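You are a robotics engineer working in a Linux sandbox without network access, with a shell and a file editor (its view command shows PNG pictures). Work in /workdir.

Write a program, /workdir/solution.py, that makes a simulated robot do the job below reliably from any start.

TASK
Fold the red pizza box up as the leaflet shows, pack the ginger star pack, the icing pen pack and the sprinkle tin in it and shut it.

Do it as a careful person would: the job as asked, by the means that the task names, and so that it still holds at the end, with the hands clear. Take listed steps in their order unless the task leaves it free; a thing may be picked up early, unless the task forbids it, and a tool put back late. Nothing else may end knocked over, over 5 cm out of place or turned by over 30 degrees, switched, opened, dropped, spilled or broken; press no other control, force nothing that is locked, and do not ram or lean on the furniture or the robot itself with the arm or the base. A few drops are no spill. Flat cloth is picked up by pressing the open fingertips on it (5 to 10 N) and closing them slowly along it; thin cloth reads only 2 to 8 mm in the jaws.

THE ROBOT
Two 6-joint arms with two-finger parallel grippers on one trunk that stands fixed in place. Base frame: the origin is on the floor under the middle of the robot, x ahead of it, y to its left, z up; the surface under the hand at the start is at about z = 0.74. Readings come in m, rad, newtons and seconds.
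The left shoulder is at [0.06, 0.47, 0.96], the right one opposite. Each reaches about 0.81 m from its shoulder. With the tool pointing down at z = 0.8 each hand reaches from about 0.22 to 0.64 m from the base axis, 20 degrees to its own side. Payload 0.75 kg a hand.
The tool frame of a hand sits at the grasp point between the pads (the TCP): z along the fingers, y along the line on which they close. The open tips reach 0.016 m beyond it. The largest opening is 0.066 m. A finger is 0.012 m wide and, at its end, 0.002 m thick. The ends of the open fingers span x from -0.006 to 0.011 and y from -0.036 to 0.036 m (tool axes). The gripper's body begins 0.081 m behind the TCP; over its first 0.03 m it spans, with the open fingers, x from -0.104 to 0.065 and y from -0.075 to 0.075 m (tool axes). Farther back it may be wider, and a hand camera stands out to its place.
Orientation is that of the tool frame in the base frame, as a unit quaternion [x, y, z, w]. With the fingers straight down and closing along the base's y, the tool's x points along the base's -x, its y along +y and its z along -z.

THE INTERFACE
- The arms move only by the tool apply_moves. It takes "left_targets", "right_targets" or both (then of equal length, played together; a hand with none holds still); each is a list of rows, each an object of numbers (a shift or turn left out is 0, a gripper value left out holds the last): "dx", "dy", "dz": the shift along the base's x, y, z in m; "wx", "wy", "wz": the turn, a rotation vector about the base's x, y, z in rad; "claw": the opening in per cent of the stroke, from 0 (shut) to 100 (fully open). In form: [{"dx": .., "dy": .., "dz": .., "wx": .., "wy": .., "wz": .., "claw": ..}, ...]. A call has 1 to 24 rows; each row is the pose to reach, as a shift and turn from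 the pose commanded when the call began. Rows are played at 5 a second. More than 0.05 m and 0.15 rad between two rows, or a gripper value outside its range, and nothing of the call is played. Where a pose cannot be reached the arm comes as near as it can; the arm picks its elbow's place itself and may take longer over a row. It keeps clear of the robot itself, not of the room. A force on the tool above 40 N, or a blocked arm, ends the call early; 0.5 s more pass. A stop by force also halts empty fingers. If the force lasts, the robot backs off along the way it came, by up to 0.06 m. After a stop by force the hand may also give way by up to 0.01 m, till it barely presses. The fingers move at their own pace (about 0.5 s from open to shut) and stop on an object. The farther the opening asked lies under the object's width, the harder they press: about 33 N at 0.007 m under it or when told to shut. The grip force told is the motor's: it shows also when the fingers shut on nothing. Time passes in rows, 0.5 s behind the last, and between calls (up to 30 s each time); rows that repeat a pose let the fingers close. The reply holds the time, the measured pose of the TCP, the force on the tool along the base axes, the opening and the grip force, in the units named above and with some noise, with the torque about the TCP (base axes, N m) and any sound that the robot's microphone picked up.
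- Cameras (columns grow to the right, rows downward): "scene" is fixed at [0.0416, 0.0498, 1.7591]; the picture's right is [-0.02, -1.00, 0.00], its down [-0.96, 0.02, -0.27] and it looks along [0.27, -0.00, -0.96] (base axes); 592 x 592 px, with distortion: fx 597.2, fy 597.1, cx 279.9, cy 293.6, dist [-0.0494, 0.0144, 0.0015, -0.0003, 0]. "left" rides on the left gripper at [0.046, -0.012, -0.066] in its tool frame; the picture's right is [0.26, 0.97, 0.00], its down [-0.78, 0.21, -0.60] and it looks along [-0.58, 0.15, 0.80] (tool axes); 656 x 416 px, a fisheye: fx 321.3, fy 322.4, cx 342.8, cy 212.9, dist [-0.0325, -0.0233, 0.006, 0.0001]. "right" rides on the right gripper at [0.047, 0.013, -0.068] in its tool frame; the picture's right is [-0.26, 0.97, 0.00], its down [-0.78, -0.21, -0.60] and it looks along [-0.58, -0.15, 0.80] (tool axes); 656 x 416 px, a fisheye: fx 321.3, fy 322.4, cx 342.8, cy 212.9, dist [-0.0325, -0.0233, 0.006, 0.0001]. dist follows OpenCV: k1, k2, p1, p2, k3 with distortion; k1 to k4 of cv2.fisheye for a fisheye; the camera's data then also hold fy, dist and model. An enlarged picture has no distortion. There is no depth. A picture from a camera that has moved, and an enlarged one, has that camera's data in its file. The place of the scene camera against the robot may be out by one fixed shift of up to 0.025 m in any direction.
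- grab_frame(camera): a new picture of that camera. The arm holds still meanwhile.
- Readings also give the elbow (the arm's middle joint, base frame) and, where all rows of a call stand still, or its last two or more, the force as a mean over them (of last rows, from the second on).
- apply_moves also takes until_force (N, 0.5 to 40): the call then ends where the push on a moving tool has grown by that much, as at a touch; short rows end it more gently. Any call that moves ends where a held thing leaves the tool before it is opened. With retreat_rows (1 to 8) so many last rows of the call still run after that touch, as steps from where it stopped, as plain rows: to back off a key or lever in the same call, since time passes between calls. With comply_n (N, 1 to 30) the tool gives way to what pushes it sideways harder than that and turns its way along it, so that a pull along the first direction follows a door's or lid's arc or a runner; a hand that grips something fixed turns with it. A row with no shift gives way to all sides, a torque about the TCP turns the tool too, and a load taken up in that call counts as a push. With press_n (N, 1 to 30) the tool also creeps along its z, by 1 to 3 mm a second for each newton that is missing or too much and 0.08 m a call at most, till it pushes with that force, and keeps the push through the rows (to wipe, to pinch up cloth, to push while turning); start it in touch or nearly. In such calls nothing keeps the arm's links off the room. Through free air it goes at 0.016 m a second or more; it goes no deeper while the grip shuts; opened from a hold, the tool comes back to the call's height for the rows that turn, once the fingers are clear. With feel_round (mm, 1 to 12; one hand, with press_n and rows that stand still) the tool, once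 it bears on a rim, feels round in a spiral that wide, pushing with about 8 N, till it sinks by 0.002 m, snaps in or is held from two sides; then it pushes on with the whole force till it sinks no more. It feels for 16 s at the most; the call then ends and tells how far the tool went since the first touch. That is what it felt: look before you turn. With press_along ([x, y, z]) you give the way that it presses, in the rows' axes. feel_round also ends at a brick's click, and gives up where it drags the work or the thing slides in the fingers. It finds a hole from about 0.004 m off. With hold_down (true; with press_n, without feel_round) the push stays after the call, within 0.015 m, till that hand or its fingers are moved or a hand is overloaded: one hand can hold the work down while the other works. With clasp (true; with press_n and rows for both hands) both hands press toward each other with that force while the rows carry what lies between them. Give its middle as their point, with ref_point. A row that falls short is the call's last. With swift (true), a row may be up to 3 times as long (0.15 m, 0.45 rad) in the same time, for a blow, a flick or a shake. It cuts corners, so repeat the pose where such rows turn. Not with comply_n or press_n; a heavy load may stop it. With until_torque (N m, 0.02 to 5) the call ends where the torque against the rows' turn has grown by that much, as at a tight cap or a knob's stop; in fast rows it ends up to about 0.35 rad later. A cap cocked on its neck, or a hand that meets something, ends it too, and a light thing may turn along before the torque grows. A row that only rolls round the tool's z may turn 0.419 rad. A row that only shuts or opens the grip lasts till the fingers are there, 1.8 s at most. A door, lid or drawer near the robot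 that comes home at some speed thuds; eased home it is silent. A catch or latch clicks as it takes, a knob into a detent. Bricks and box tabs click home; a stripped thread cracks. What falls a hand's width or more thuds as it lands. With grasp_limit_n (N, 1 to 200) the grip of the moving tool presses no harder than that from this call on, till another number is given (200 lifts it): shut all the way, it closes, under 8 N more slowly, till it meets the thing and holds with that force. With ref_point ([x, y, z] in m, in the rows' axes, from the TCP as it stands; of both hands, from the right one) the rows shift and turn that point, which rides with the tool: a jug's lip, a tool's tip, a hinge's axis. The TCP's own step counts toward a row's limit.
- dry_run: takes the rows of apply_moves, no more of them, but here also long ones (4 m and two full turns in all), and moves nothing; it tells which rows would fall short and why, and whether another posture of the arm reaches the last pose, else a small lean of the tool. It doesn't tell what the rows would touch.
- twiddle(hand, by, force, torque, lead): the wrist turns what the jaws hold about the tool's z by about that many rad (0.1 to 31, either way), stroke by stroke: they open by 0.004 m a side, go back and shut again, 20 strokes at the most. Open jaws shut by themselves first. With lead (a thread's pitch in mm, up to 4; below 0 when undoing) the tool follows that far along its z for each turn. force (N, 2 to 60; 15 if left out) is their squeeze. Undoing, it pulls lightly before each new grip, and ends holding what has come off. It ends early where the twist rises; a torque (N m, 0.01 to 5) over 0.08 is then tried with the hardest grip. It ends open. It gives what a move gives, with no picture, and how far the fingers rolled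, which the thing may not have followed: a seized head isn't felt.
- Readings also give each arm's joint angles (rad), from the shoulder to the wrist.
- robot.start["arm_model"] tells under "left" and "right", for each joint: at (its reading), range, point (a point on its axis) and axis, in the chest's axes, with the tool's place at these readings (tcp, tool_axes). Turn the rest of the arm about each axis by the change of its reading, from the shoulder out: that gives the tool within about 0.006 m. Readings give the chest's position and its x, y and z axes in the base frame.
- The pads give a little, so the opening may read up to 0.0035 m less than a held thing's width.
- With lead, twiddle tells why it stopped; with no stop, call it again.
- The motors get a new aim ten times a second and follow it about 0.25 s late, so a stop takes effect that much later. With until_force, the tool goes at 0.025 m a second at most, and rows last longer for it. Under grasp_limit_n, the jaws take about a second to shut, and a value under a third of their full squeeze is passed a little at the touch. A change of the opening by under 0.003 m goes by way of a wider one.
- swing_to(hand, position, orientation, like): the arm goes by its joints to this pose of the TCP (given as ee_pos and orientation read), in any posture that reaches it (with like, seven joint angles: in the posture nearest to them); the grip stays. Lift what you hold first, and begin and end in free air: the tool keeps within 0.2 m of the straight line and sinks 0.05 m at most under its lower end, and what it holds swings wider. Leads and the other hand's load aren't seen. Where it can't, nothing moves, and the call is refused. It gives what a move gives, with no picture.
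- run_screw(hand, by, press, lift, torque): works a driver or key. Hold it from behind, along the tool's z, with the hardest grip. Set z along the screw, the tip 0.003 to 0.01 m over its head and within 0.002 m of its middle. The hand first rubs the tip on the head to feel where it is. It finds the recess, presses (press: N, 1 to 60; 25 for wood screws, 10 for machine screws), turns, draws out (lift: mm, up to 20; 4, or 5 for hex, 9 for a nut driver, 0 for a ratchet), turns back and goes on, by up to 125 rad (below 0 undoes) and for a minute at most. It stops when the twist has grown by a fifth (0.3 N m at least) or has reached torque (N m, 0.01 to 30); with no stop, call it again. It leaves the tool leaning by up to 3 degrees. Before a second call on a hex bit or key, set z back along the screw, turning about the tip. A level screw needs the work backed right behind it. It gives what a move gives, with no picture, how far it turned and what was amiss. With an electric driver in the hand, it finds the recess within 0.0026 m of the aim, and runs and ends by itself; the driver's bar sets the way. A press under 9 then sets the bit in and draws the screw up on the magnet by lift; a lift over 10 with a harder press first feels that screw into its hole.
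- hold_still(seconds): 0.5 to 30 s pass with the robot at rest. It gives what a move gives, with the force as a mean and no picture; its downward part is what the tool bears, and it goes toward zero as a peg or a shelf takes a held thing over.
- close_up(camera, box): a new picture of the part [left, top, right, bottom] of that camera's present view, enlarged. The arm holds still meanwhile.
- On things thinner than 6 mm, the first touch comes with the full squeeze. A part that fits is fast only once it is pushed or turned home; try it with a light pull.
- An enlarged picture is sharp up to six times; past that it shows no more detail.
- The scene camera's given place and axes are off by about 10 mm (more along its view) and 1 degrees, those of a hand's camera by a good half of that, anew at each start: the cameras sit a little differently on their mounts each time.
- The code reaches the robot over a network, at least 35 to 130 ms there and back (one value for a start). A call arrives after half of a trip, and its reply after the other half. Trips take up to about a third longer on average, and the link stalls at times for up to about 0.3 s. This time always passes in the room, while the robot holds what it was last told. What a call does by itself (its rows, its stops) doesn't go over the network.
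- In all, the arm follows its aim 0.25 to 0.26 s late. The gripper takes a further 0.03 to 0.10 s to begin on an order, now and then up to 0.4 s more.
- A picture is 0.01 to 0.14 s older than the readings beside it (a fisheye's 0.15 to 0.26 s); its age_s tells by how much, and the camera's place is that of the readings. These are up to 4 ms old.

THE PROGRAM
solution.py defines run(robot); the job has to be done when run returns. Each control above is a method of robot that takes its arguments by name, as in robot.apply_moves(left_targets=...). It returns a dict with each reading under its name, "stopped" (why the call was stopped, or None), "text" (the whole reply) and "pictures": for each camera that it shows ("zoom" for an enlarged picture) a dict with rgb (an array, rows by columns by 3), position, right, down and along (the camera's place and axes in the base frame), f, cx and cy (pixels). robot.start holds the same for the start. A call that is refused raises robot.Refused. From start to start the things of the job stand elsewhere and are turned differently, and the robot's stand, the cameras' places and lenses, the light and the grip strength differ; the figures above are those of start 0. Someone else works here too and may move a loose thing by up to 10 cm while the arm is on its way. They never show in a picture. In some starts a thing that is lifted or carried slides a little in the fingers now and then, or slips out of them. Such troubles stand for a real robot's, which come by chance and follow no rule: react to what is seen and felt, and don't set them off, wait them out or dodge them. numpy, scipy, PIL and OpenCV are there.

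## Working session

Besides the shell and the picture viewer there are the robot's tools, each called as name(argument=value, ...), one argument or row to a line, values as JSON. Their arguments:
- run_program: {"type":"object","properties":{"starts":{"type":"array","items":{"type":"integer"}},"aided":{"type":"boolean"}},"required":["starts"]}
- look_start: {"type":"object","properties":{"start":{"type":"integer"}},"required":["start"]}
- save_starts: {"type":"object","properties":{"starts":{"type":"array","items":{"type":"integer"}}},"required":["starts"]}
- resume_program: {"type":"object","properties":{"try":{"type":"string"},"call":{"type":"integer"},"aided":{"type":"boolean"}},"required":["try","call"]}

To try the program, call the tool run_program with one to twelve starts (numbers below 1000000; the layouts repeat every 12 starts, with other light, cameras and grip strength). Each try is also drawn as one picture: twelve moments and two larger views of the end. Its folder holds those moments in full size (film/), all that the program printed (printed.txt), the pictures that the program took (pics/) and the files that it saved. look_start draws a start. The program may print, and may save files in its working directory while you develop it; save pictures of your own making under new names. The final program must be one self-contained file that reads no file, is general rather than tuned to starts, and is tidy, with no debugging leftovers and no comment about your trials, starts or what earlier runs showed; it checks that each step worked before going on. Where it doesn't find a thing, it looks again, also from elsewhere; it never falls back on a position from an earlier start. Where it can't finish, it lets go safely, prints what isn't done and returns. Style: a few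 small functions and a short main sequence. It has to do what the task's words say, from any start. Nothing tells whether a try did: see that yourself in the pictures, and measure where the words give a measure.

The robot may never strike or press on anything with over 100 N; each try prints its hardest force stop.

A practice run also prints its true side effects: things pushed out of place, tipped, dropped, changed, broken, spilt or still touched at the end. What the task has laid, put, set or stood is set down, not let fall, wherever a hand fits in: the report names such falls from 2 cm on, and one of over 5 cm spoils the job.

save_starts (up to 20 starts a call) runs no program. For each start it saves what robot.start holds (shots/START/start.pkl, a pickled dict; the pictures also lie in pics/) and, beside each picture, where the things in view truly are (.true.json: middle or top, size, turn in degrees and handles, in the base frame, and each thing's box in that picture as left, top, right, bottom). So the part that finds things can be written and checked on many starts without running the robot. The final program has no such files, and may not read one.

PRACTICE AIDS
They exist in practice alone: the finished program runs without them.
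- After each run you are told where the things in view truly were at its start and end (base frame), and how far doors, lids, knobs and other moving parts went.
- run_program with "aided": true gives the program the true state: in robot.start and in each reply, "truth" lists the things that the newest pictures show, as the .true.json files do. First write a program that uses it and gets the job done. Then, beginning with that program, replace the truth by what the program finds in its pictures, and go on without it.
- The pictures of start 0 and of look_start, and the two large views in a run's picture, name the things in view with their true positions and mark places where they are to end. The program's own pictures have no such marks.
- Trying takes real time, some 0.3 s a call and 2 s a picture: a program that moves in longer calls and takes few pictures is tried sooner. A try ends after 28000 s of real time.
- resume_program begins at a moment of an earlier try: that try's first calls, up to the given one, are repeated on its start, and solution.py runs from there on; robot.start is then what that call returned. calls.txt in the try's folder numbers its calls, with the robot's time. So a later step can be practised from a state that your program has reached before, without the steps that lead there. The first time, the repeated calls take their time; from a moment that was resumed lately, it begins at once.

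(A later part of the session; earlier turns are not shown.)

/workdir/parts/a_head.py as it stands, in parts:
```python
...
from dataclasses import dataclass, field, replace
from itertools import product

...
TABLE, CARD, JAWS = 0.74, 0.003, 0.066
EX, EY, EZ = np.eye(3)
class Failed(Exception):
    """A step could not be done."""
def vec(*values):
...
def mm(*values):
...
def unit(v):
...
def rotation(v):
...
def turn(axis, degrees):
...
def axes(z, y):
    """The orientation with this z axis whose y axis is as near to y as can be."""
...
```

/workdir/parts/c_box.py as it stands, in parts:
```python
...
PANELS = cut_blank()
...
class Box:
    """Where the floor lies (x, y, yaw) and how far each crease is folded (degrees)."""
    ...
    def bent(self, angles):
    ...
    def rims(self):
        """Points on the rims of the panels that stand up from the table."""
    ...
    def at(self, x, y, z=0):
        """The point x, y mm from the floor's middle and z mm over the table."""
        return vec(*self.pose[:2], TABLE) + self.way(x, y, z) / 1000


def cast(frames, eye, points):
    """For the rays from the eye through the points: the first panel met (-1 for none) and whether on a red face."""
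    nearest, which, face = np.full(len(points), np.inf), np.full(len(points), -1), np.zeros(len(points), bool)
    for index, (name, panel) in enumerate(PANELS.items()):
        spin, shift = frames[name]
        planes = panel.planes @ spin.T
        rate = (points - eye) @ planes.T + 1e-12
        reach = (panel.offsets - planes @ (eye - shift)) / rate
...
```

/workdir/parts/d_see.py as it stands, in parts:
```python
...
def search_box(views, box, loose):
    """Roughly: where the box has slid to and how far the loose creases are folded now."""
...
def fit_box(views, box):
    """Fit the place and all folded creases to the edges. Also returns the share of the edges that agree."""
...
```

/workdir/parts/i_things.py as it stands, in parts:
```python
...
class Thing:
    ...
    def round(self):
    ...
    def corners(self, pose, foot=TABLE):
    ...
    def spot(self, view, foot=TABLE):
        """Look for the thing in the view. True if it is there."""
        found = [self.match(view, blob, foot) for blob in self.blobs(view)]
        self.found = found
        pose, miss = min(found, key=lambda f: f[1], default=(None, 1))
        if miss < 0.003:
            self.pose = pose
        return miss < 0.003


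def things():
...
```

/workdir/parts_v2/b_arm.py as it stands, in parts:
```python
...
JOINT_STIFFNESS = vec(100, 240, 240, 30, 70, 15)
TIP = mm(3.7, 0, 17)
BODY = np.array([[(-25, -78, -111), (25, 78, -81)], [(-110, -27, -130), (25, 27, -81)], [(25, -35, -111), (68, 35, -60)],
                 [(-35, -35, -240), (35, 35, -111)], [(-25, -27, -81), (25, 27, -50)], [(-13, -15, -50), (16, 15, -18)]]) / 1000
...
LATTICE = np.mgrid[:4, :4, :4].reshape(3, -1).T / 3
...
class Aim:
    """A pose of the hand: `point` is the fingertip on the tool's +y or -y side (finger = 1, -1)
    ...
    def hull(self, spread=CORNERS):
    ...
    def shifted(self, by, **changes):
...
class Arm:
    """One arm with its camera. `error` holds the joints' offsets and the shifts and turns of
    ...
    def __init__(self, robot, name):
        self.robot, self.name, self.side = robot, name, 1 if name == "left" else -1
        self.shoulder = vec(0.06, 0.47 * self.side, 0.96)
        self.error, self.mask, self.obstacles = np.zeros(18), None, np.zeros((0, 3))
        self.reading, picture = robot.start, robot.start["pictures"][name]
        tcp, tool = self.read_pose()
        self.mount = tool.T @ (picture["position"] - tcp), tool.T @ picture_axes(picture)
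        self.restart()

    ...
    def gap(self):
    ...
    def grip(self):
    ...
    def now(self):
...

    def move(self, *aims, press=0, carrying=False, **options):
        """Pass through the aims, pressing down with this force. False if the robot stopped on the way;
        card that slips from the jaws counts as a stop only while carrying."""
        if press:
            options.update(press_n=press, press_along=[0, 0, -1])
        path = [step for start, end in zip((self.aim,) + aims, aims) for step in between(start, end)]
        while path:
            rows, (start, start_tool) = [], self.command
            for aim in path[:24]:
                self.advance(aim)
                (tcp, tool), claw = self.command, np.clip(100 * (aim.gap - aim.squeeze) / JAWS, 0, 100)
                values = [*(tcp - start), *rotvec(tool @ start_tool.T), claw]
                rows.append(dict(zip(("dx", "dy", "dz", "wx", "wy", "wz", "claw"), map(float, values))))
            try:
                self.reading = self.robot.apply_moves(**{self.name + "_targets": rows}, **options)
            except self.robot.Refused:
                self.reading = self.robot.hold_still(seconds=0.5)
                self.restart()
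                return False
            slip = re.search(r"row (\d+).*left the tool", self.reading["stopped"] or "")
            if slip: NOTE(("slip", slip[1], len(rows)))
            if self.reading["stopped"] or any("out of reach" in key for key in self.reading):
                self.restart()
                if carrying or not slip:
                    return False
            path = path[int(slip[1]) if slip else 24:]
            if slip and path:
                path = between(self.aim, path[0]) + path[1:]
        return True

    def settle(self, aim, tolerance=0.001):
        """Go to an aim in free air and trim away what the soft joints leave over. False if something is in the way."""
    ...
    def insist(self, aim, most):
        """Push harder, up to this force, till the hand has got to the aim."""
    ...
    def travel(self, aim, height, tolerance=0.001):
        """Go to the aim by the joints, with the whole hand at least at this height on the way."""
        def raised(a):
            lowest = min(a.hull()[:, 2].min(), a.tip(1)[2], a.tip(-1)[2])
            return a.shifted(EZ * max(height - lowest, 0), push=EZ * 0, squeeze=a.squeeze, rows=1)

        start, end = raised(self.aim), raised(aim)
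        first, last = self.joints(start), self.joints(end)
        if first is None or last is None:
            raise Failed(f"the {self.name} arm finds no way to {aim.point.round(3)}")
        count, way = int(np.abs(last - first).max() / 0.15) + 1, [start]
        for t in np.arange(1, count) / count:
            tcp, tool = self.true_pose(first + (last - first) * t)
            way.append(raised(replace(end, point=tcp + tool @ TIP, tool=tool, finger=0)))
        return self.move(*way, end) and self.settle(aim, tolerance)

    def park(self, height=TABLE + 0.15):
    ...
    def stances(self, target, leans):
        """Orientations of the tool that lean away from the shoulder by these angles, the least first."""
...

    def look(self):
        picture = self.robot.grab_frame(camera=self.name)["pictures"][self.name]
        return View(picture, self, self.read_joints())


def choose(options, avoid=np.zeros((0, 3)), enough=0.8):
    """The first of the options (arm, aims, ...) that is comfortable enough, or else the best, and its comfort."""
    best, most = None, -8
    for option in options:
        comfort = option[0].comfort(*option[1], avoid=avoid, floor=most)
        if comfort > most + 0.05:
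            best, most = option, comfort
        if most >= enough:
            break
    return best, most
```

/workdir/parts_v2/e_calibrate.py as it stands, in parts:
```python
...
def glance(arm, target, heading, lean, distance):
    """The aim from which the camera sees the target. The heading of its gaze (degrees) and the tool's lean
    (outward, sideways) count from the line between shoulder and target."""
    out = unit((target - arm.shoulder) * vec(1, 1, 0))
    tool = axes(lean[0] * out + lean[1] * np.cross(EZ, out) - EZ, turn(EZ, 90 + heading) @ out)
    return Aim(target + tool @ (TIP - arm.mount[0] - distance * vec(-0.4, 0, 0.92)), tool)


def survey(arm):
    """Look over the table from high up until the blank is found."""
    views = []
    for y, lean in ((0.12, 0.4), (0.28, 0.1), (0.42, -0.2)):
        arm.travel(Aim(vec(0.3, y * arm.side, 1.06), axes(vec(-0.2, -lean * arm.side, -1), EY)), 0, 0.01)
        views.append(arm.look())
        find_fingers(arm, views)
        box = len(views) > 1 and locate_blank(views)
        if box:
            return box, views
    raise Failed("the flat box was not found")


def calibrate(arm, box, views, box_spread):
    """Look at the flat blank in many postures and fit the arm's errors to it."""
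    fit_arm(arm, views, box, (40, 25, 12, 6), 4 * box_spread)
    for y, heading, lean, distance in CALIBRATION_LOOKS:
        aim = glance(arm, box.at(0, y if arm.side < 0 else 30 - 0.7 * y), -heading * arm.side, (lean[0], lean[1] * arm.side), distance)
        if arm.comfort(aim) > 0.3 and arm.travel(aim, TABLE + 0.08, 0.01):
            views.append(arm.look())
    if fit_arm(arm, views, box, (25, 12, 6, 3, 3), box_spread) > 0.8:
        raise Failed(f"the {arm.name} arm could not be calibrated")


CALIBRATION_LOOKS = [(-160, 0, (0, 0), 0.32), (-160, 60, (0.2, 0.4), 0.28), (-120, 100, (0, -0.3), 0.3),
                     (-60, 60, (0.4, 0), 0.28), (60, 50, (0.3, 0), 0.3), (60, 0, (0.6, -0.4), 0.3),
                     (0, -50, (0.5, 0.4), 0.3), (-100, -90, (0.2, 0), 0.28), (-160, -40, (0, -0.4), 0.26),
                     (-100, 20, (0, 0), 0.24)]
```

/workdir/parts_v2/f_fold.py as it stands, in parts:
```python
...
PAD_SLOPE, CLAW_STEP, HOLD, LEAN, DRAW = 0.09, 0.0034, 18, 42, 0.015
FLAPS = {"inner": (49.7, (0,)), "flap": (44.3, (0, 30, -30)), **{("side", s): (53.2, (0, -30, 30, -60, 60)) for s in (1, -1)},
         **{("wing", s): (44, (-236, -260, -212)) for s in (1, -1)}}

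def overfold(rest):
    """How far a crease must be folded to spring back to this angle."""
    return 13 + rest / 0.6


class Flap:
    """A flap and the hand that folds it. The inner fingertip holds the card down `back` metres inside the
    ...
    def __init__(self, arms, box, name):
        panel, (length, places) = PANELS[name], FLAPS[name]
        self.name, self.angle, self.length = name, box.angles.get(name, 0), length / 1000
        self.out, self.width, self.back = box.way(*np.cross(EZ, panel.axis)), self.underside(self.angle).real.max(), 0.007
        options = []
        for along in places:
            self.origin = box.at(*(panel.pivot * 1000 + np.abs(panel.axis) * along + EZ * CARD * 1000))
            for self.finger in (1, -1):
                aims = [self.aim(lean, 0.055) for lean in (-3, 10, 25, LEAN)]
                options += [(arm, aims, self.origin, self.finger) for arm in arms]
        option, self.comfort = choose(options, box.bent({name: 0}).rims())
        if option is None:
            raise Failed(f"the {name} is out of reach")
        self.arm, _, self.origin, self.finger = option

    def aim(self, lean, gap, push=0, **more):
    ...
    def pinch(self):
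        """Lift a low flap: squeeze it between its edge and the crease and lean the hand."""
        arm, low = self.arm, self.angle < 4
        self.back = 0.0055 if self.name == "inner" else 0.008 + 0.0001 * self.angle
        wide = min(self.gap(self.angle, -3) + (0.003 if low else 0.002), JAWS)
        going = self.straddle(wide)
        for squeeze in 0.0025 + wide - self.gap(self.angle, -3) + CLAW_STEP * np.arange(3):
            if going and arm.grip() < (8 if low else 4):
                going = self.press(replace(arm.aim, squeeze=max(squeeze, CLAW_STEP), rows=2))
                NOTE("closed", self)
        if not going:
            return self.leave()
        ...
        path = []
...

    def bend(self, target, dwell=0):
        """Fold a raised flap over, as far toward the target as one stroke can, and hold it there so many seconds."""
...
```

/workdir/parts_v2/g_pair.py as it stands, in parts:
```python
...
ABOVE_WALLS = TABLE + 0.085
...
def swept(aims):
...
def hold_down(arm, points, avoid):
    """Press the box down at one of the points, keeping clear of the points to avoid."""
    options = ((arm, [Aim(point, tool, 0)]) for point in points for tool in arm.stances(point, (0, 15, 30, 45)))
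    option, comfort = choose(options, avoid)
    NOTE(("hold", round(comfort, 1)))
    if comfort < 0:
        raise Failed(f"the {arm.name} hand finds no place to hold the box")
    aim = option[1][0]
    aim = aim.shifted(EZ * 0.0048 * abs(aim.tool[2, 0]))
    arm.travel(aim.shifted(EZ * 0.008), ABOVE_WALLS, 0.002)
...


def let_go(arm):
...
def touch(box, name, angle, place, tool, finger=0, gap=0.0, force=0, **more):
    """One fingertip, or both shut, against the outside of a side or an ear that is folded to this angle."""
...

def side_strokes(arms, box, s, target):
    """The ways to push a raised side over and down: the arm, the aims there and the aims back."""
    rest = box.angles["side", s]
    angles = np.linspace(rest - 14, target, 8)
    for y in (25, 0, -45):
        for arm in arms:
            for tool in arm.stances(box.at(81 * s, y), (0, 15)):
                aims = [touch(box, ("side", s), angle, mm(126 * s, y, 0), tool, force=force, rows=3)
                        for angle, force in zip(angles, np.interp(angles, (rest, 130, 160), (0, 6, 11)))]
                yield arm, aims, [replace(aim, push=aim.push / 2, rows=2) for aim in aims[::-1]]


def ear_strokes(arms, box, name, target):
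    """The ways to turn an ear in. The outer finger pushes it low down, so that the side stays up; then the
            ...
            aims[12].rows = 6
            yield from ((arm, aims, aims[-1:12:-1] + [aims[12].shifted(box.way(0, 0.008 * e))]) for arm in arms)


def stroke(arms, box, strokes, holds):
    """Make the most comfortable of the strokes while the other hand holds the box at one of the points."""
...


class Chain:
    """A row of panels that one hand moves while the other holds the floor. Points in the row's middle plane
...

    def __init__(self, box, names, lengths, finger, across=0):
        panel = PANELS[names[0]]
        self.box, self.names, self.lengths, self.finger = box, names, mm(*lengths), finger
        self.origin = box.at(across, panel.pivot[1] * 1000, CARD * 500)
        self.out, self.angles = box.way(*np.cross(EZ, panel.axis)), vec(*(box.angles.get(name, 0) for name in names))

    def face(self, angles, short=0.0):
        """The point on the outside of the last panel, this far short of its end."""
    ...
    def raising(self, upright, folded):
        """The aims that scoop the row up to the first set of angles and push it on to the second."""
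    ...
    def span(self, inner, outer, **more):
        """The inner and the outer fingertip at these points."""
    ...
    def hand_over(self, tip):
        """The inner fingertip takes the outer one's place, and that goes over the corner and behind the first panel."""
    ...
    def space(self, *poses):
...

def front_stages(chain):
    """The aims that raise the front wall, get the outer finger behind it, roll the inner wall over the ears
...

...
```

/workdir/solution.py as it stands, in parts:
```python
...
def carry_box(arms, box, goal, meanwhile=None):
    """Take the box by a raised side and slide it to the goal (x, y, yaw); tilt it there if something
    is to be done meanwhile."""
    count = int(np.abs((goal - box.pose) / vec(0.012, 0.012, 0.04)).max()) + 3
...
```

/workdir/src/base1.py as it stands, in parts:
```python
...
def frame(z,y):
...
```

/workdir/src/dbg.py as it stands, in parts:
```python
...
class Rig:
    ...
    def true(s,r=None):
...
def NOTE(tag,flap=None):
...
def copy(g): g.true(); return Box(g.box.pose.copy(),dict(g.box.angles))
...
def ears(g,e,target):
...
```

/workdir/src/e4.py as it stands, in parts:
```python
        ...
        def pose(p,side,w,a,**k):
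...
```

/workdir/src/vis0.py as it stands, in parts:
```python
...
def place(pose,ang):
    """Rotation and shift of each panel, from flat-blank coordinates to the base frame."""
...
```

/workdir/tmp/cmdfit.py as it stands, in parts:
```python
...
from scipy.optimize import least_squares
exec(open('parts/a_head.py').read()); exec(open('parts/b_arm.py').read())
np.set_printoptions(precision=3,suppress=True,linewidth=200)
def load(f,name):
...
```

View /workdir/tmp/m.png

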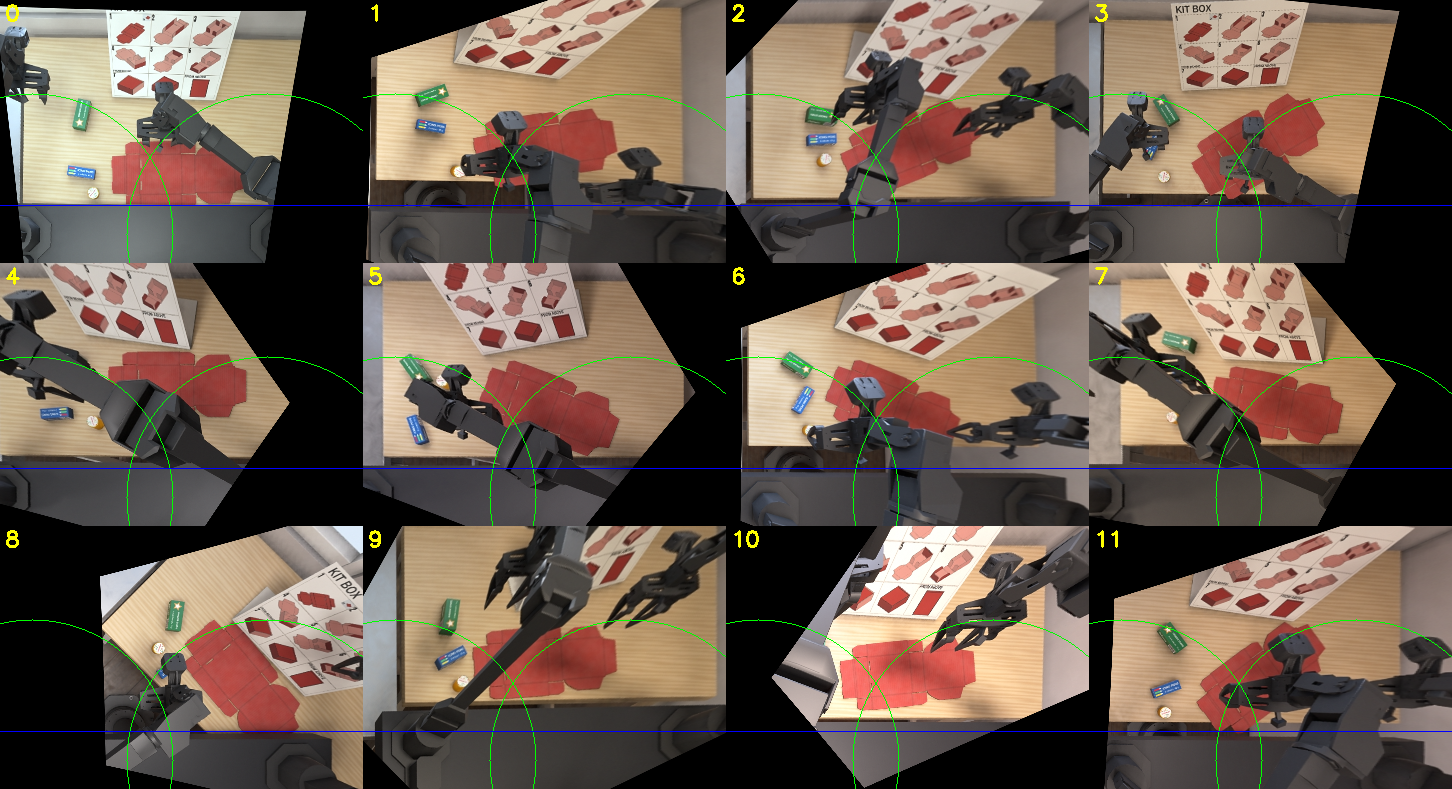

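```bash
cd /workdir && rm -rf parts_v3 && cp -r parts parts_v3 && python3 - <<'EOF'
import re
def sub(f,a,b,n=1):
    s=open(f).read(); assert s.count(a)>=1,(f,a); open(f,'w').write(s.replace(a,b) if n==0 else s.replace(a,b,n))
f='parts/b_arm.py'
sub(f,'''        self.error, self.mask, self.obstacles = np.zeros(18), None, np.zeros((0, 3))
''','''        self.error, self.mask, self.obstacles = np.zeros(18), None, np.zeros((0, 3))
        self.other, self.watching, self.clicks = None, False, 0
''')
sub(f,'''    def move(self, *aims, press=0, carrying=False, **options):
        """Pass through the aims, pressing down with this force. False if the robot stopped on the way;
        card that slips from the jaws counts as a stop only while carrying."""''','''    def move(self, *aims, press=0, **options):
        """Pass through the aims, pressing down with this force. False if the robot stopped on the way
        for another reason than that something slid from the jaws."""''')
sub(f,"                if carrying or not slip:","                if not slip:")
sub(f,'''            slip = re.search(''','''            self.clicks += str(self.reading.get("heard")).count("click")
            slip = re.search(''')
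sub(f,'''        start, end = raised(self.aim), raised(aim)
''','''        self.watching = False
        if self.other.watching and self.other.aim.distance(aim.hull(LATTICE)) < 0.1:
            self.other.park()
        start, end = raised(self.aim), raised(aim)
''')
sub(f,'''    def look(self):
''','''    def gaze(self, eye, target, jaws):
        """The aim that has the camera at the eye and the target just beyond the fingertips."""
        tool = axes(target - eye, jaws) @ axes(GAZE, EY).T
        return Aim(eye + tool @ (TIP - self.mount[0]), tool)

    def look(self):
''')
sub(f,"TIP = mm(3.7, 0, 17)\n","TIP, GAZE = mm(3.7, 0, 17), vec(-0.4, 0, 0.92)\n")
f='parts/e_calibrate.py'
sub(f,"distance * vec(-0.4, 0, 0.92)","distance * GAZE")
sub(f,'''def survey(arm):''','''def outlook(arm, box, shift=(0, 0, 0)):
    """The aim from which an arm watches the whole box."""
    middle, eye = vec(*box.pose[:2], TABLE), mm(0, 190, 280) if arm.side > 0 else mm(-60, -250, 280)
    return arm.gaze(middle + eye + mm(*shift), middle + mm(40, -60, 0), -arm.side * EX)


def survey(arm):''')
sub(f,'''    for y, heading, lean, distance in CALIBRATION_LOOKS:
        aim = glance(arm, box.at(0, y if arm.side < 0 else 30 - 0.7 * y), -heading * arm.side, (lean[0], lean[1] * arm.side), distance)
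''','''    aims = [glance(arm, box.at(0, y if arm.side < 0 else 30 - 0.7 * y), -heading * arm.side, (out, aside * arm.side), distance)
            for y, heading, (out, aside), distance in CALIBRATION_LOOKS]
    for aim in aims + [outlook(arm, box)]:
''')

f='parts/g_pair.py'
s=open(f).read()
a=s.index('def stroke(arms'); b=s.index('class Chain')
s=s[:a]+'''def stroke(box, strokes):
    """Make the most comfortable of the strokes while the other hand holds the box."""
    arm, there, back = choose(strokes)
    holds = [box.at(0, y, 3) for y in ((60, 115, 170) if arm.side < 0 else (-60, -110, -200))]
    hold_down(arm.other, holds, np.vstack([box.rims(), swept(there[::2])]))
    if arm.travel(there[0], ABOVE_WALLS, 0.002):
        if arm.move(*there[1:], there[-1]) and there[-1].push.any():
            arm.insist(there[-1], 26)
        NOTE("swept")
        arm.move(*back)
    let_go(arm)
    let_go(arm.other)


def press_side(arms, box, name):
    stroke(box, side_strokes(arms[0], box, name, 150))


def turn_ear(arms, box, name):
    stroke(box, ear_strokes(arms[name[2] > 0], box, name, 164))


'''+s[b:]
s=s.replace('''def side_strokes(arms, box, s, target):
    """The ways to push a raised side over and down: the arm, the aims there and the aims back."""
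    rest = box.angles["side", s]
    angles = np.linspace(rest - 14, target, 8)
    for y in (25, 0, -45):
        for arm in arms:
            for tool in arm.stances(box.at(81 * s, y), (0, 15)):
                aims = [touch(box, ("side", s), angle, mm(126 * s, y, 0), tool, force=force, rows=3)
                        for angle, force in zip(angles, np.interp(angles, (rest, 130, 160), (0, 6, 11)))]
                yield arm, aims, [replace(aim, push=aim.push / 2, rows=2) for aim in aims[::-1]]
''','''def side_strokes(arm, box, name, target):
    """The ways to push a raised side over and down: the arm, the aims there and the aims back."""
    s, rest = name[1], box.angles[name]
    angles = np.linspace(rest - 14, target, 8)
    for y in (25, 0, -45):
        for tool in arm.stances(box.at(81 * s, y), (0, 15)):
            aims = [touch(box, name, angle, mm(126 * s, y, 0), tool, force=force, rows=3)
                    for angle, force in zip(angles, np.interp(angles, (rest, 130, 160), (0, 6, 11)))]
            yield arm, aims, [replace(aim, push=aim.push / 2, rows=2) for aim in aims[::-1]]
''').replace("def ear_strokes(arms,","def ear_strokes(arm,").replace("yield from ((arm, aims, aims[-1:12:-1] + [aims[12].shifted(box.way(0, 0.008 * e))]) for arm in arms)","yield arm, aims, aims[-1:12:-1] + [aims[12].shifted(box.way(0, 0.008 * e))]")
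s=s.replace('''    option, comfort = choose(options, avoid)
    NOTE(("hold", round(comfort, 1)))
    if comfort < 0:
        raise Failed(f"the {arm.name} hand finds no place to hold the box")
    aim = option[1][0]
''','''    aim, = choose(options, avoid)[1]
''')
s=s.replace('''    def __init__(self, box, names, lengths, finger, across=0):
        panel = PANELS[names[0]]
        self.box, self.names, self.lengths, self.finger = box, names, mm(*lengths), finger
        self.origin = box.at(across, panel.pivot[1] * 1000, CARD * 500)
''','''    def __init__(self, box, names, finger):
        panel = PANELS[names[0]]
        self.box, self.names, self.finger = box, names, finger
        self.lengths = vec(*(np.ptp(PANELS[name].corners[:, 1]) for name in names))
        self.origin = box.at(0, panel.pivot[1] * 1000, CARD * 500)
''')
a=s.index('def front_stages')
s=s[:a]+'''FRONT, LID = ("front", "top", "inner"), ("back", "lid")
ROLL = [(91, 62, 11, 16), (91, 78, 12, 14), (91, 90, 16, 13), (91, 90, 32, 13),
        (91, 90, 48, 13), (91, 90, 62, 13), (91, 90, 76, 13), (91, 90, 90, 13)]


def rolling(chain, states):
    """The aims that lead the inner wall through the states (three angles, mm from the fingertip to its end)."""
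    aims = []
    for *angles, short in states:
        tip = chain.face(angles, short / 1000)
        push = EZ * (7 * np.cos(np.radians(sum(angles))) - 1) - chain.out * 2
        aims.append(chain.span(tip, chain.face(angles[:1], max(0.01, 0.053 - tip.imag)), squeeze=0.002, rows=3, push=push))
    return aims


def front_path(chain):
    """The aims that raise the front wall, get the outer finger behind it and roll the inner wall over the ears."""
    if chain.angles.sum() > 120:
        aims = rolling(chain, [*np.linspace([*chain.angles, 14], ROLL[4], 6), *ROLL[5:]])
        wide = Aim(aims[0].tip(), aims[0].tool, min(aims[0].gap + 0.016, JAWS))
        return [wide.shifted(-0.025 * wide.tool[:, 2]), wide] + aims
    hooked = np.maximum([91, 48, 10], chain.angles)
    aims = chain.raising(np.maximum([91, 7, 6], chain.angles), hooked) + chain.hand_over(chain.face(hooked, 0.018))
    return aims[:-14] + [replace(aim, push=-chain.out * 3 - EZ * 4) for aim in aims[-14:]] + rolling(chain, ROLL)


def roll_front(arms, box):
    """Roll the front wall over the ears and rock the squeezing hand till the tabs are over their slots.
    A wall that lies flat is lifted off the table first by tilting the box, so that a finger gets under it."""
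    flat = Chain(box, FRONT, 1).face([box.angles.get(name, 0) for name in FRONT]).imag < 0.008
    chains = [Chain(box.bent(dict(zip(FRONT, (6, 3, 3)))) if flat else box, FRONT, finger) for finger in (1, -1)]
    arm, _, chain = choose((arms[1], front_path(chain)[::3], chain) for chain in chains)
    aims = front_path(chain)
    going = arm.travel(aims[0], ABOVE_WALLS + 0.04 * (not flat))
    if flat:
        carry_box([arm.other], box, box.pose, lambda: arm.move(aims[1]))
    avoid = np.vstack([swept(aims[-27::3]), chain.space((90, 0, 0), (90, 45, 0), (90, 90, 0))])
    hold_down(arm.other, [box.at(0, y, 3) for y in (-20, -45)], avoid)
    home = Aim(aims[-1].tip(), aims[-1].tool, aims[-1].gap, squeeze=0.009, rows=4)
    going = going and arm.move(*aims[1:], replace(home, push=aims[-1].push))
    NOTE("rolled")
    for _ in range(3):
        if going and arm.gap() > 0.0135:
            going = arm.move(*(replace(home, tool=turn(np.cross(EZ, chain.out), lean) @ home.tool) for lean in (0, 12, -12, 0)))
            NOTE("rocked")
    arm.move(Aim(arm.aim.tip(), arm.aim.tool, min(max(arm.gap() + 0.006, 0.02), JAWS), rows=3))
    let_go(arm)
    let_go(arm.other)


def seat_tabs(arms, box):
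    """Press on the rolled wall's top, so that its tabs go into the slots."""
    tools = [axes(box.way(0, -lean, -1), box.way(s, 0)) for lean in (0, 0.3) for s in (1, -1)]
    arm, (aim,) = choose((arms[1], [Aim(box.at(0, 82, 56), tool, 0.05)]) for tool in tools)
    if arm.travel(aim.shifted(EZ * 0.012), ABOVE_WALLS, 0.002):
        arm.move(aim, replace(aim, push=-EZ * 22, rows=5), replace(aim, push=-EZ * 22, rows=10))
        NOTE("pressed")
    let_go(arm)


def lid_lift(box, finger):
    """The aims that raise the flat lid by its flap."""
    frames = [box.bent({"back": angle}).frames()["flap"] for angle in np.linspace(box.angles.get("back", 0), 44, 14)]
    return [Aim(shift + spin @ mm(0, -327, 0), axes(spin[:, 1], finger * spin[:, 2]), CARD, squeeze=0.003)
            for spin, shift in frames]


def lid_push(chain):
    """The aims that bring the lid over, till one finger holds it ajar and the other backs the back wall."""
    ajar = np.maximum([91, 50], chain.angles)
    slide = [chain.aim(chain.face(ajar, short), 45, outer=True, push=-EZ * 2, rows=4) for short in (0.06, 0.121)]
    if chain.angles.sum() > 100:
        there = [chain.aim(chain.face(chain.angles, 0.06) + 0.02 + 0.02j, 45, outer=True)]
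    else:
        there = chain.raising([92, chain.angles[1]], ajar)
    return there + slide + [replace(aim, push=-EZ * 4 - chain.out * 3) for aim in chain.hand_over(chain.face(ajar, 0.121))]


def lid_tuck(box, finger):
    """The aims that take the lid's front corner between the fingers, steer the flap in and press the lid shut."""
    chain, flap = Chain(box, LID + ("flap",), finger), box.angles["flap"]
    states = [(52, flap - 25, 0.04), (52, flap, 0.04), (55, 112, 0.04), (62, 112, 0.026), (68, 110, 0.026),
              (73, 107, 0.026), (81, 101, 0.026)]
    aims = [chain.aim(chain.face([90, lid, flap], 0.022), -45, gap, rows=3) for lid, flap, gap in states]
    return aims + [chain.aim(chain.face([90, 81], 0.018), 0, 0.026, True, rows=9),
                   chain.aim(chain.face([90, 90], 0.018), 0, 0.026, True, push=-EZ * 8, rows=6)]


def hold_front(arms, box):
    """Hold the box by its front wall, clear of the lid's way. Returns the lid's chain and its aims."""
    chains = [Chain(box, LID, finger) for finger in (1, -1)]
    chain = choose((arms[0], lid_push(chain)[::2], chain) for chain in chains)[2]
    aims = lid_push(chain)
    hold_down(arms[1], [box.at(0, 83, 56)], np.vstack([swept(aims[-12::2]), chain.space((90, 30), (90, 45), (90, 55))]))
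    return chain, aims


def lift_lid(arms, box):
    """Bend the lid up by its flap, so that it stays clear of the table."""
    hold_front(arms, box)
    arm, aims = choose((arms[0], lid_lift(box, finger)) for finger in (1, -1))
    if arm.travel(replace(aims[0], gap=0.03, squeeze=0), ABOVE_WALLS) and arm.move(replace(aims[0], rows=4), *aims):
        NOTE("lifted")
        arm.move(*aims[:5:-1])
    arm.move(replace(arm.aim, gap=0.03, squeeze=0, rows=3))
    let_go(arm)
    let_go(arm.other)


def close_lid(arms, box):
    """One hand brings the lid over, the other tucks its flap in and holds it shut while its creases settle."""
    (arm, holder), (chain, aims) = arms, hold_front(arms, box)
    going = arm.travel(aims[0], TABLE + 0.07 + chain.face(chain.angles).imag, 0.003) and arm.move(*aims[1:])
    NOTE("ajar")
    holder.move(holder.aim.shifted(EZ * 0.004, push=EZ * 0, rows=2), holder.aim.shifted(box.way(0, 0.07, 0.03), push=EZ * 0))
    aims = choose(((holder, lid_tuck(box, finger)) for finger in (1, -1)), swept([arm.aim]))[1]
    if going and holder.travel(aims[0].shifted(box.way(0, 0.04, 0)), 0, 0.01):
        holder.settle(aims[0])
        holder.move(*aims[1:-2])
        NOTE("tucked")
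        holder.move(*aims[-2:])
        NOTE("shut")
    arm.move(*(arm.aim.shifted(box.way(0, -back, up), push=EZ * 0) for back, up in ((0.02, 0.02), (0.08, 0.1))))
    holder.move(replace(holder.aim, rows=100 if going else 1))
    holder.move(holder.aim.shifted(EZ * 0.02, push=EZ * 0, rows=8))
    let_go(holder)
'''
open(f,'w').write(s)

f='parts/b_arm.py'
s=open(f).read(); a=s.index('def choose(')
s=s[:a]+'''def choose(options, avoid=np.zeros((0, 3)), least=-0.5):
    """The first of the options (arm, aims, ...) that is quite comfortable, or else the best."""
    best, most = None, least
    for option in options:
        comfort = option[0].comfort(*option[1], avoid=avoid, floor=most)
        if comfort > most + 0.05:
            best, most = option, comfort
        if most >= 0.8:
            break
    NOTE(("c", round(most, 1)))
    if best is None:
        raise Failed("the hands cannot get there")
    return best
'''
open(f,'w').write(s)
f='parts/f_fold.py'
sub(f,'''        option, self.comfort = choose(options, box.bent({name: 0}).rims())
        if option is None:
            raise Failed(f"the {name} is out of reach")
        self.arm, _, self.origin, self.finger = option
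''','''        self.arm, _, self.origin, self.finger = choose(options, box.bent({name: 0}).rims())
''')
sub(f,'''FLAPS = {"inner": (49.7, (0,)), "flap"''','''FLAPS = {"flap"''')
sub(f,'''def overfold(rest):
    """How far a crease must be folded to spring back to this angle."""
    return 13 + rest / 0.6


''','')
sub(f,'''0.0055 if self.name == "inner" else 0.008''','0.008')
open(f,'a').write('''

def raise_flap(arms, box, name):
    """One stroke on a flap. Card springs back by two fifths, so it is folded far beyond upright."""
    flap = Flap(arms, box, name)
    if flap.angle < 30:
        flap.pinch()
    else:
        flap.bend(155, 0 if name == "flap" else 8)
''')
sub('parts/i_things.py',"        self.found = found\n","")
EOF
cat > parts/h_place.py <<'EOF'


# ---------------------------------------------------------------- moving the box

def drag(arms, paths, avoid):
    """Press the fingertips down and slide what is under them along the most comfortable of the paths."""
    arm, aims = choose(((arm, [Aim(point, tool, 0) for point in path])
                        for path in paths for arm in arms for tool in arm.stances(path[0], (0, 15, 30, 45))), avoid)
    if arm.travel(aims[0].shifted(EZ * 0.008), ABOVE_WALLS, 0.004) and arm.move(aims[0], replace(aims[0], push=-EZ * 15)):
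        steps = np.diff([aim.point for aim in aims], axis=0)
        arm.move(*(replace(aim, push=unit(step) * 6 - EZ * 15, rows=int(np.linalg.norm(step) / 0.012) + 2)
                   for aim, step in zip(aims[1:], steps)), press=15)
    let_go(arm)


def drag_box(arms, box, goal):
    """Slide the flat box to the goal's place. Returns the pose that it should have now."""
    way = vec(*(goal - box.pose)[:2], 0)
    drag(arms, [[box.at(0, y, 3), box.at(0, y, 3) + 1.05 * way] for y in (-40, 0, 40, -200, 160)], box.rims())
    return box.pose + way


def turn_box(arms, box, goal):
    """Swing the flat box to the goal's yaw about a point that the right hand holds down."""
    pivot = box.at(0, np.clip(1000 * (box.pose[0] - goal[0]) / np.sin(box.pose[2]), -200, 0), 3)
    spins = [rotation(EZ * angle) for angle in np.linspace(0, goal[2] - box.pose[2], 5)]
    path = [pivot + spin @ (box.at(0, 170, 3) - pivot) for spin in spins]
    hold_down(arms[0], [pivot], np.vstack([box.rims(), swept([Aim(point, axes(-EZ, EX)) for point in path])]))
    drag(arms[1:], [path], np.vstack([box.rims(), swept([arms[0].aim])]))
    let_go(arms[0])
    return vec(*(pivot + spins[-1] @ (box.at(0, 0) - pivot))[:2], goal[2])


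def carry_box(arms, box, goal, meanwhile=None):
    """Take the box by a raised side and slide it to the goal (x, y, yaw); tilt it there if something
    is to be done meanwhile."""
    def grips(s, y, lean, finger, steps):
        return [Aim(moved.at(81.5 * s, y, 34), axes(moved.way(0, lean, -1), moved.way(finger, 0)), CARD, squeeze=0.003)
                for moved in map(Box, np.linspace(box.pose, goal, steps))]

    ways = [(s, y, lean, finger) for lean in (0, 0.3, -0.3) for y in (0, -40, 40) for s in (1, -1) for finger in (1, -1)
            if box.angles.get(("side", s), 0) > 70]
    arm, _, way = choose((arm, grips(*way, 3), way) for way in ways for arm in arms)
    aims = grips(*way, int(np.abs((goal - box.pose) / vec(0.012, 0.012, 0.04)).max()) + 3)
    if arm.travel(replace(aims[0], gap=0.06, squeeze=0), ABOVE_WALLS, 0.002) and arm.move(replace(aims[0], rows=5), *aims):
        if meanwhile:
            arm.move(aims[-1].shifted(EZ * 0.036, rows=5))
            meanwhile()
            arm.move(replace(aims[-1], rows=5))
    arm.move(replace(arm.aim, gap=0.05, squeeze=0, rows=4))
    let_go(arm)
    return goal
EOF
cat >> parts/i_things.py <<'EOF'


def looks(arm, target, distance):
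    """The aims from which the camera sees the target, from all round."""
    outs = [(slant, turn(EZ, heading) @ EX) for headings in ((180, 0), (90, 270)) for slant in (0.45, 0.8, 1.2) for heading in headings]
    aims = [arm.gaze(target + distance * unit(slant * out + EZ), target, np.cross(out, EZ)) for slant, out in outs]
    return [aim for aim in aims if arm.comfort(aim) > 0.3]


def find(arm, box, thing):
    """Look for the thing till it is seen from near by where it was expected."""
    places, misses = cycle([(0.45, 0.28), box.pose[:2], (0.62, 0.25), (0.3, 0.35), (0.5, 0.05), (0.5, 0.5)]), 0
    for _ in range(18):
        near = thing.pose is not None and misses < 2
        target = vec(*(thing.pose[:2] if near else next(places)), TABLE + 0.015)
        aims = looks(arm, target, 0.2 if near else 0.32)
        if aims:
            arm.travel(aims[misses % len(aims) if near else 0], ABOVE_WALLS, 0.01)
        misses = 0 if thing.spot(arm.look(), box.ground(target)) else misses + 1
        NOTE(("saw", misses, *(thing.pose if misses == 0 else [])))
        if near and not misses and np.linalg.norm(thing.pose[:2] - target[:2]) < 0.03:
            return
    raise Failed(f"the {thing.name} was not found")


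def grips(arm, box, thing):
    """The ways to take the thing across its width and to set it in its row: the arm and the two aims."""
    width, height = thing.size[1], thing.size[2] - 0.014
    take = vec(*thing.pose[:2], box.ground(thing.pose) + height)
    put = box.at(0, thing.row, 1000 * (CARD + height))
    yaws = np.arange(8) * np.pi / 4 if thing.round() else thing.pose[2] + vec(0, np.pi)
    if thing.round() and box.ground(thing.pose) > TABLE:
        yaws = box.pose[2] + vec(0.5, -0.5) * np.pi
    for lean, first, last in product((0, 0.25, -0.25, 0.5, -0.5), yaws, vec(0, np.pi) + box.pose[2] + thing.round() * np.pi / 2):
        tool = axes(vec(lean, 0, -1), EY)
        yield arm, [Aim(take, rotation(EZ * first) @ tool, width, squeeze=0.006),
                    Aim(put, rotation(EZ * last) @ tool, width, squeeze=0.006)]


def transfer(arm, box, thing, take, put):
    """Pick the thing up, carry it low over the wall and set it down on the box's floor."""
    def loose(aim, room):
        return replace(aim, gap=min(aim.gap + room, JAWS), squeeze=0, rows=4)

    room = 0.008 if box.ground(thing.pose) > TABLE else 0.02
    if arm.travel(loose(take, room).shifted(EZ * 0.025), ABOVE_WALLS, 0.002) and arm.settle(loose(take, room), 0.002):
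        arm.move(replace(take, rows=5))
        NOTE("gripped")
    if arm.grip() > 6 and abs(arm.gap() - take.gap) < 0.006:
        for _ in range(3):
            arm.aim = replace(arm.aim, gap=take.gap, squeeze=take.squeeze)
            if arm.travel(put.shifted(EZ * 0.032), ABOVE_WALLS):
                break
        NOTE("carried")
        if arm.grip() > 6:
            arm.move(put.shifted(EZ * 0.004, rows=6), replace(put, push=-EZ * 4, rows=4))
            thing.pose = vec(*put.point[:2], box.pose[2])
            NOTE("set")
    arm.move(loose(replace(arm.aim, gap=take.gap, push=EZ * 0), 0.005))
    let_go(arm)


def pull_in(arm, box, thing):
    """Slide a thing that is too far out to be taken toward the shoulder."""
    top = vec(*thing.pose[:2], TABLE + thing.size[2])
    way = 0.07 * unit((arm.shoulder - top) * vec(1, 1, 0))
    drag([arm], [[top, top + way]], box.rims())
    thing.pose = thing.pose + way
EOF
python3 - <<'EOF'
def sub(f,a,b):
    s=open(f).read(); assert a in s,(f,a); open(f,'w').write(s.replace(a,b,1))
sub('/workdir/parts/a_head.py','import product','import cycle, product')
sub('/workdir/parts/c_box.py','''        return vec(*self.pose[:2], TABLE) + self.way(x, y, z) / 1000
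''','''        return vec(*self.pose[:2], TABLE) + self.way(x, y, z) / 1000

    def plan(self, points):
        """The blank coordinates (x, y) of points of the base frame."""
        return 1000 * (points[..., :2] - self.pose[:2]) @ rotation(EZ * self.pose[2])[:2, :2]

    def ground(self, point):
        """The height of the table or the box's floor under the point."""
        return TABLE + CARD * (np.abs(self.plan(point)).max() < 85)
''')
EOF
cat > parts/j_bench.py <<'EOF'


# ---------------------------------------------------------------- the job

SIDES, WINGS = [("side", -1), ("side", 1)], [("wing", 1), ("wing", -1)]
EARS = [("ear", s, e) for e in (-1, 1) for s in (1, -1)]
SIDE_STATIONS, PRESS_STATION = [vec(0.39, -0.14, 0), vec(0.412, -0.14, 0)], vec(0.405, -0.125, 0)
FRONT_STATION, LID_STATION = vec(0.395, -0.04, 0), vec(0.395, 0.06, 0)


class Bench:
    """The two arms, right and left, and the box as it was seen last."""

    def __init__(self, robot):
        self.arms = right, left = Arm(robot, "right"), Arm(robot, "left")
        right.other, left.other, self.box = left, right, None

    def prepare(self):
        """Find the flat box and calibrate both arms on it."""
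        right, left = self.arms
        left.park()
        self.box, views = survey(right)
        calibrate(right, self.box, views, 0.006)
        right.park()
        calibrate(left, self.box, survey(left)[1], 1e-5)
        self.watch()

    def angle(self, *names):
        return sum(self.box.angles.get(name, 0) for name in names)

    def watch(self, *loose):
        """Look at the box with both hands' cameras, from other places too if need be. The loose creases may be at any angle."""
        found = []
        for shift in (0, 0, 0), (-50, 0, 50), (40, 0, 30):
            for arm in sorted(self.arms, key=lambda arm: np.linalg.norm(arm.aim.point - self.box.at(0, 0))):
                aim = outlook(arm, self.box, shift)
                if not (arm.watching and np.linalg.norm(arm.aim.point - aim.point) < 0.035) and arm.comfort(aim) > 0:
                    arm.travel(aim, np.max(self.box.rims()[:, 2] + 0.03, initial=ABOVE_WALLS), 0.05)
                arm.watching = True
            views = [arm.look() for arm in self.arms]
            for off in [(0, 0, 0)] if not found else product((-0.05, 0.05), (-0.06, 0.06), (-0.15, 0.15)):
                found.append(fit_box(views, search_box(views, Box(self.box.pose + off, self.box.angles), loose)))
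            box, share = max(found, key=lambda f: f[1])
            SEEN(self, views, loose, box, share)
            if share > 0.62:
                break
        if share < 0.4:
            raise Failed("the box is not to be seen where and as it should be")
        self.box = box

    def bring(self, station, slack=0.025):
        """Move the box to where the hands work best, unless it is near there."""
        for _ in range(4):
            off, walled = self.box.pose - station, max(map(self.angle, SIDES)) > 70
            askew = abs(off[2]) > (0.12 if walled else 0.2)
            if not askew and np.linalg.norm(off[:2]) < slack:
                return
            self.box.pose = (carry_box if walled else turn_box if askew else drag_box)(self.arms, self.box, station).copy()
            self.watch()

    def fold(self, name, stroke, station, wanted, least, tries):
        """Repeat a stroke till the crease stays at the wanted angle."""
        for _ in range(tries):
            if self.angle(name) >= wanted:
                break
            self.bring(station)
            stroke(self.arms, self.box, name)
            self.watch(name)
        if self.angle(name) < least:
            raise Failed(f"the {name if isinstance(name, str) else name[0]} stays at {self.angle(name):.0f} degrees")


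def fold_sides(bench):
    for name, station in zip(SIDES, SIDE_STATIONS):
        bench.box.angles.update({("ear", name[1], e): 0 for e in (1, -1)})
        bench.fold(name, raise_flap, station, 76, 60, 14)
    for name in SIDES:
        bench.fold(name, press_side, PRESS_STATION, 84.5, 78, 3)


def fold_ears(bench):
    for name in EARS:
        bench.fold(name, turn_ear, FRONT_STATION, 80, 72, 4)


def fold_front(bench):
    def rolled():
        return bench.angle("front") > 80 and bench.angle("top", "inner") > 165

    for _ in range(6):
        bench.bring(FRONT_STATION, 0.015)
        (seat_tabs if rolled() else roll_front)(bench.arms, bench.box)
        bench.watch(*FRONT)
        if rolled() and sum(arm.clicks for arm in bench.arms):
            break
    if not rolled():
        raise Failed("the front wall does not lock")


def fold_lid_flaps(bench):
    for name in WINGS:
        bench.fold(name, raise_flap, LID_STATION, 82, 76, 14)
    bench.fold("flap", raise_flap, LID_STATION, 68, 58, 14)


def pack(bench, thing):
    """Move the thing till it is seen lying in its row."""
    arm = bench.arms[1]
    for attempt in range(8):
        find(arm, bench.box, thing)
        x, y = bench.box.plan(thing.corners(thing.pose)).T
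        NOTE(("lies", *np.round([x.min(), x.max(), y.min(), y.max()])))
        if np.abs(x).max() < 74 and np.abs(y - thing.row).max() < 500 * thing.size[1] + 4 + attempt / 2:
            return
        options = list(grips(arm, bench.box, thing))
        if any(arm.comfort(*aims) > 0.15 for _, aims in options):
            transfer(arm, bench.box, thing, *choose(options, bench.box.rims())[1])
        else:
            pull_in(arm, bench.box, thing)
    raise Failed(f"the {thing.name} does not lie in the box")


def pack_things(bench):
    for thing in things():
        bench.watch()
        bench.bring(LID_STATION, 0.012)
        pack(bench, thing)


def shut_lid(bench):
    bench.watch()
    for _ in range(5):
        bench.bring(LID_STATION)
        (lift_lid if bench.angle(*LID) < 7 else close_lid)(bench.arms, bench.box)
        bench.watch(*LID)
        if bench.angle("back") > 84 and bench.angle(*LID) > 176:
            return
    raise Failed("the lid does not stay shut")
EOF
cat > parts/z_run.py <<'EOF'


def run(robot):
    bench = Bench(robot)
    steps = [(Bench.prepare, "finding the box"), (fold_sides, "the sides"), (fold_ears, "the ears"),
             (fold_front, "the front wall"), (fold_lid_flaps, "the lid's wings and flap"),
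             (pack_things, "packing"), (shut_lid, "shutting the lid")]
    try:
        while steps:
            steps[0][0](bench)
            steps.pop(0)
        print("The box is folded, packed and shut.")
    except Failed as reason:
        print(f"Stopped, because {reason}. Not done: {', '.join(name for _, name in steps)}.")
    for arm in bench.arms:
        arm.move(replace(arm.aim, gap=min(arm.gap() + 0.01, JAWS), squeeze=0, push=EZ * 0, rows=3))
        arm.park(TABLE + 0.2)
EOF
grep -n "truth\|goal" shots/10/pics/*scene*.true.json | head -3; python3 -c "
import json,glob
j=json.load(open(glob.glob('/workdir/shots/10/pics/*scene*.true.json')[0]))
for t in (j['things'] if isinstance(j,dict) else j):
    if 'pizza box ' not in t['name'] or 'lid flap' in t['name']: print(t)"
```

```text
{'name': 'red pizza box', 'centre': [0.398, -0.049, 0.741], 'size': [0.163, 0.173, 0.003], 'yaw': -174.0, 'tilt': 0, 'foot_top_z': [0.74, 0.743], 'box': [211, 259, 384, 388]}
{'name': 'ginger star pack', 'centre': [0.539, 0.25, 0.753], 'size': [0.115, 0.052, 0.026], 'yaw': 175.0, 'tilt': 0, 'foot_top_z': [0.74, 0.766], 'box': [75, 380, 86, 393]}
{'name': 'icing pen pack', 'centre': [0.408, 0.267, 0.75], 'size': [0.11, 0.038, 0.02], 'yaw': -91.0, 'tilt': 0, 'foot_top_z': [0.74, 0.76]}
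{'name': 'sprinkle tin', 'centre': [0.32, 0.227, 0.753], 'size': [0.046, 0.046, 0.026], 'yaw': 15.0, 'tilt': 0, 'foot_top_z': [0.74, 0.766]}
```

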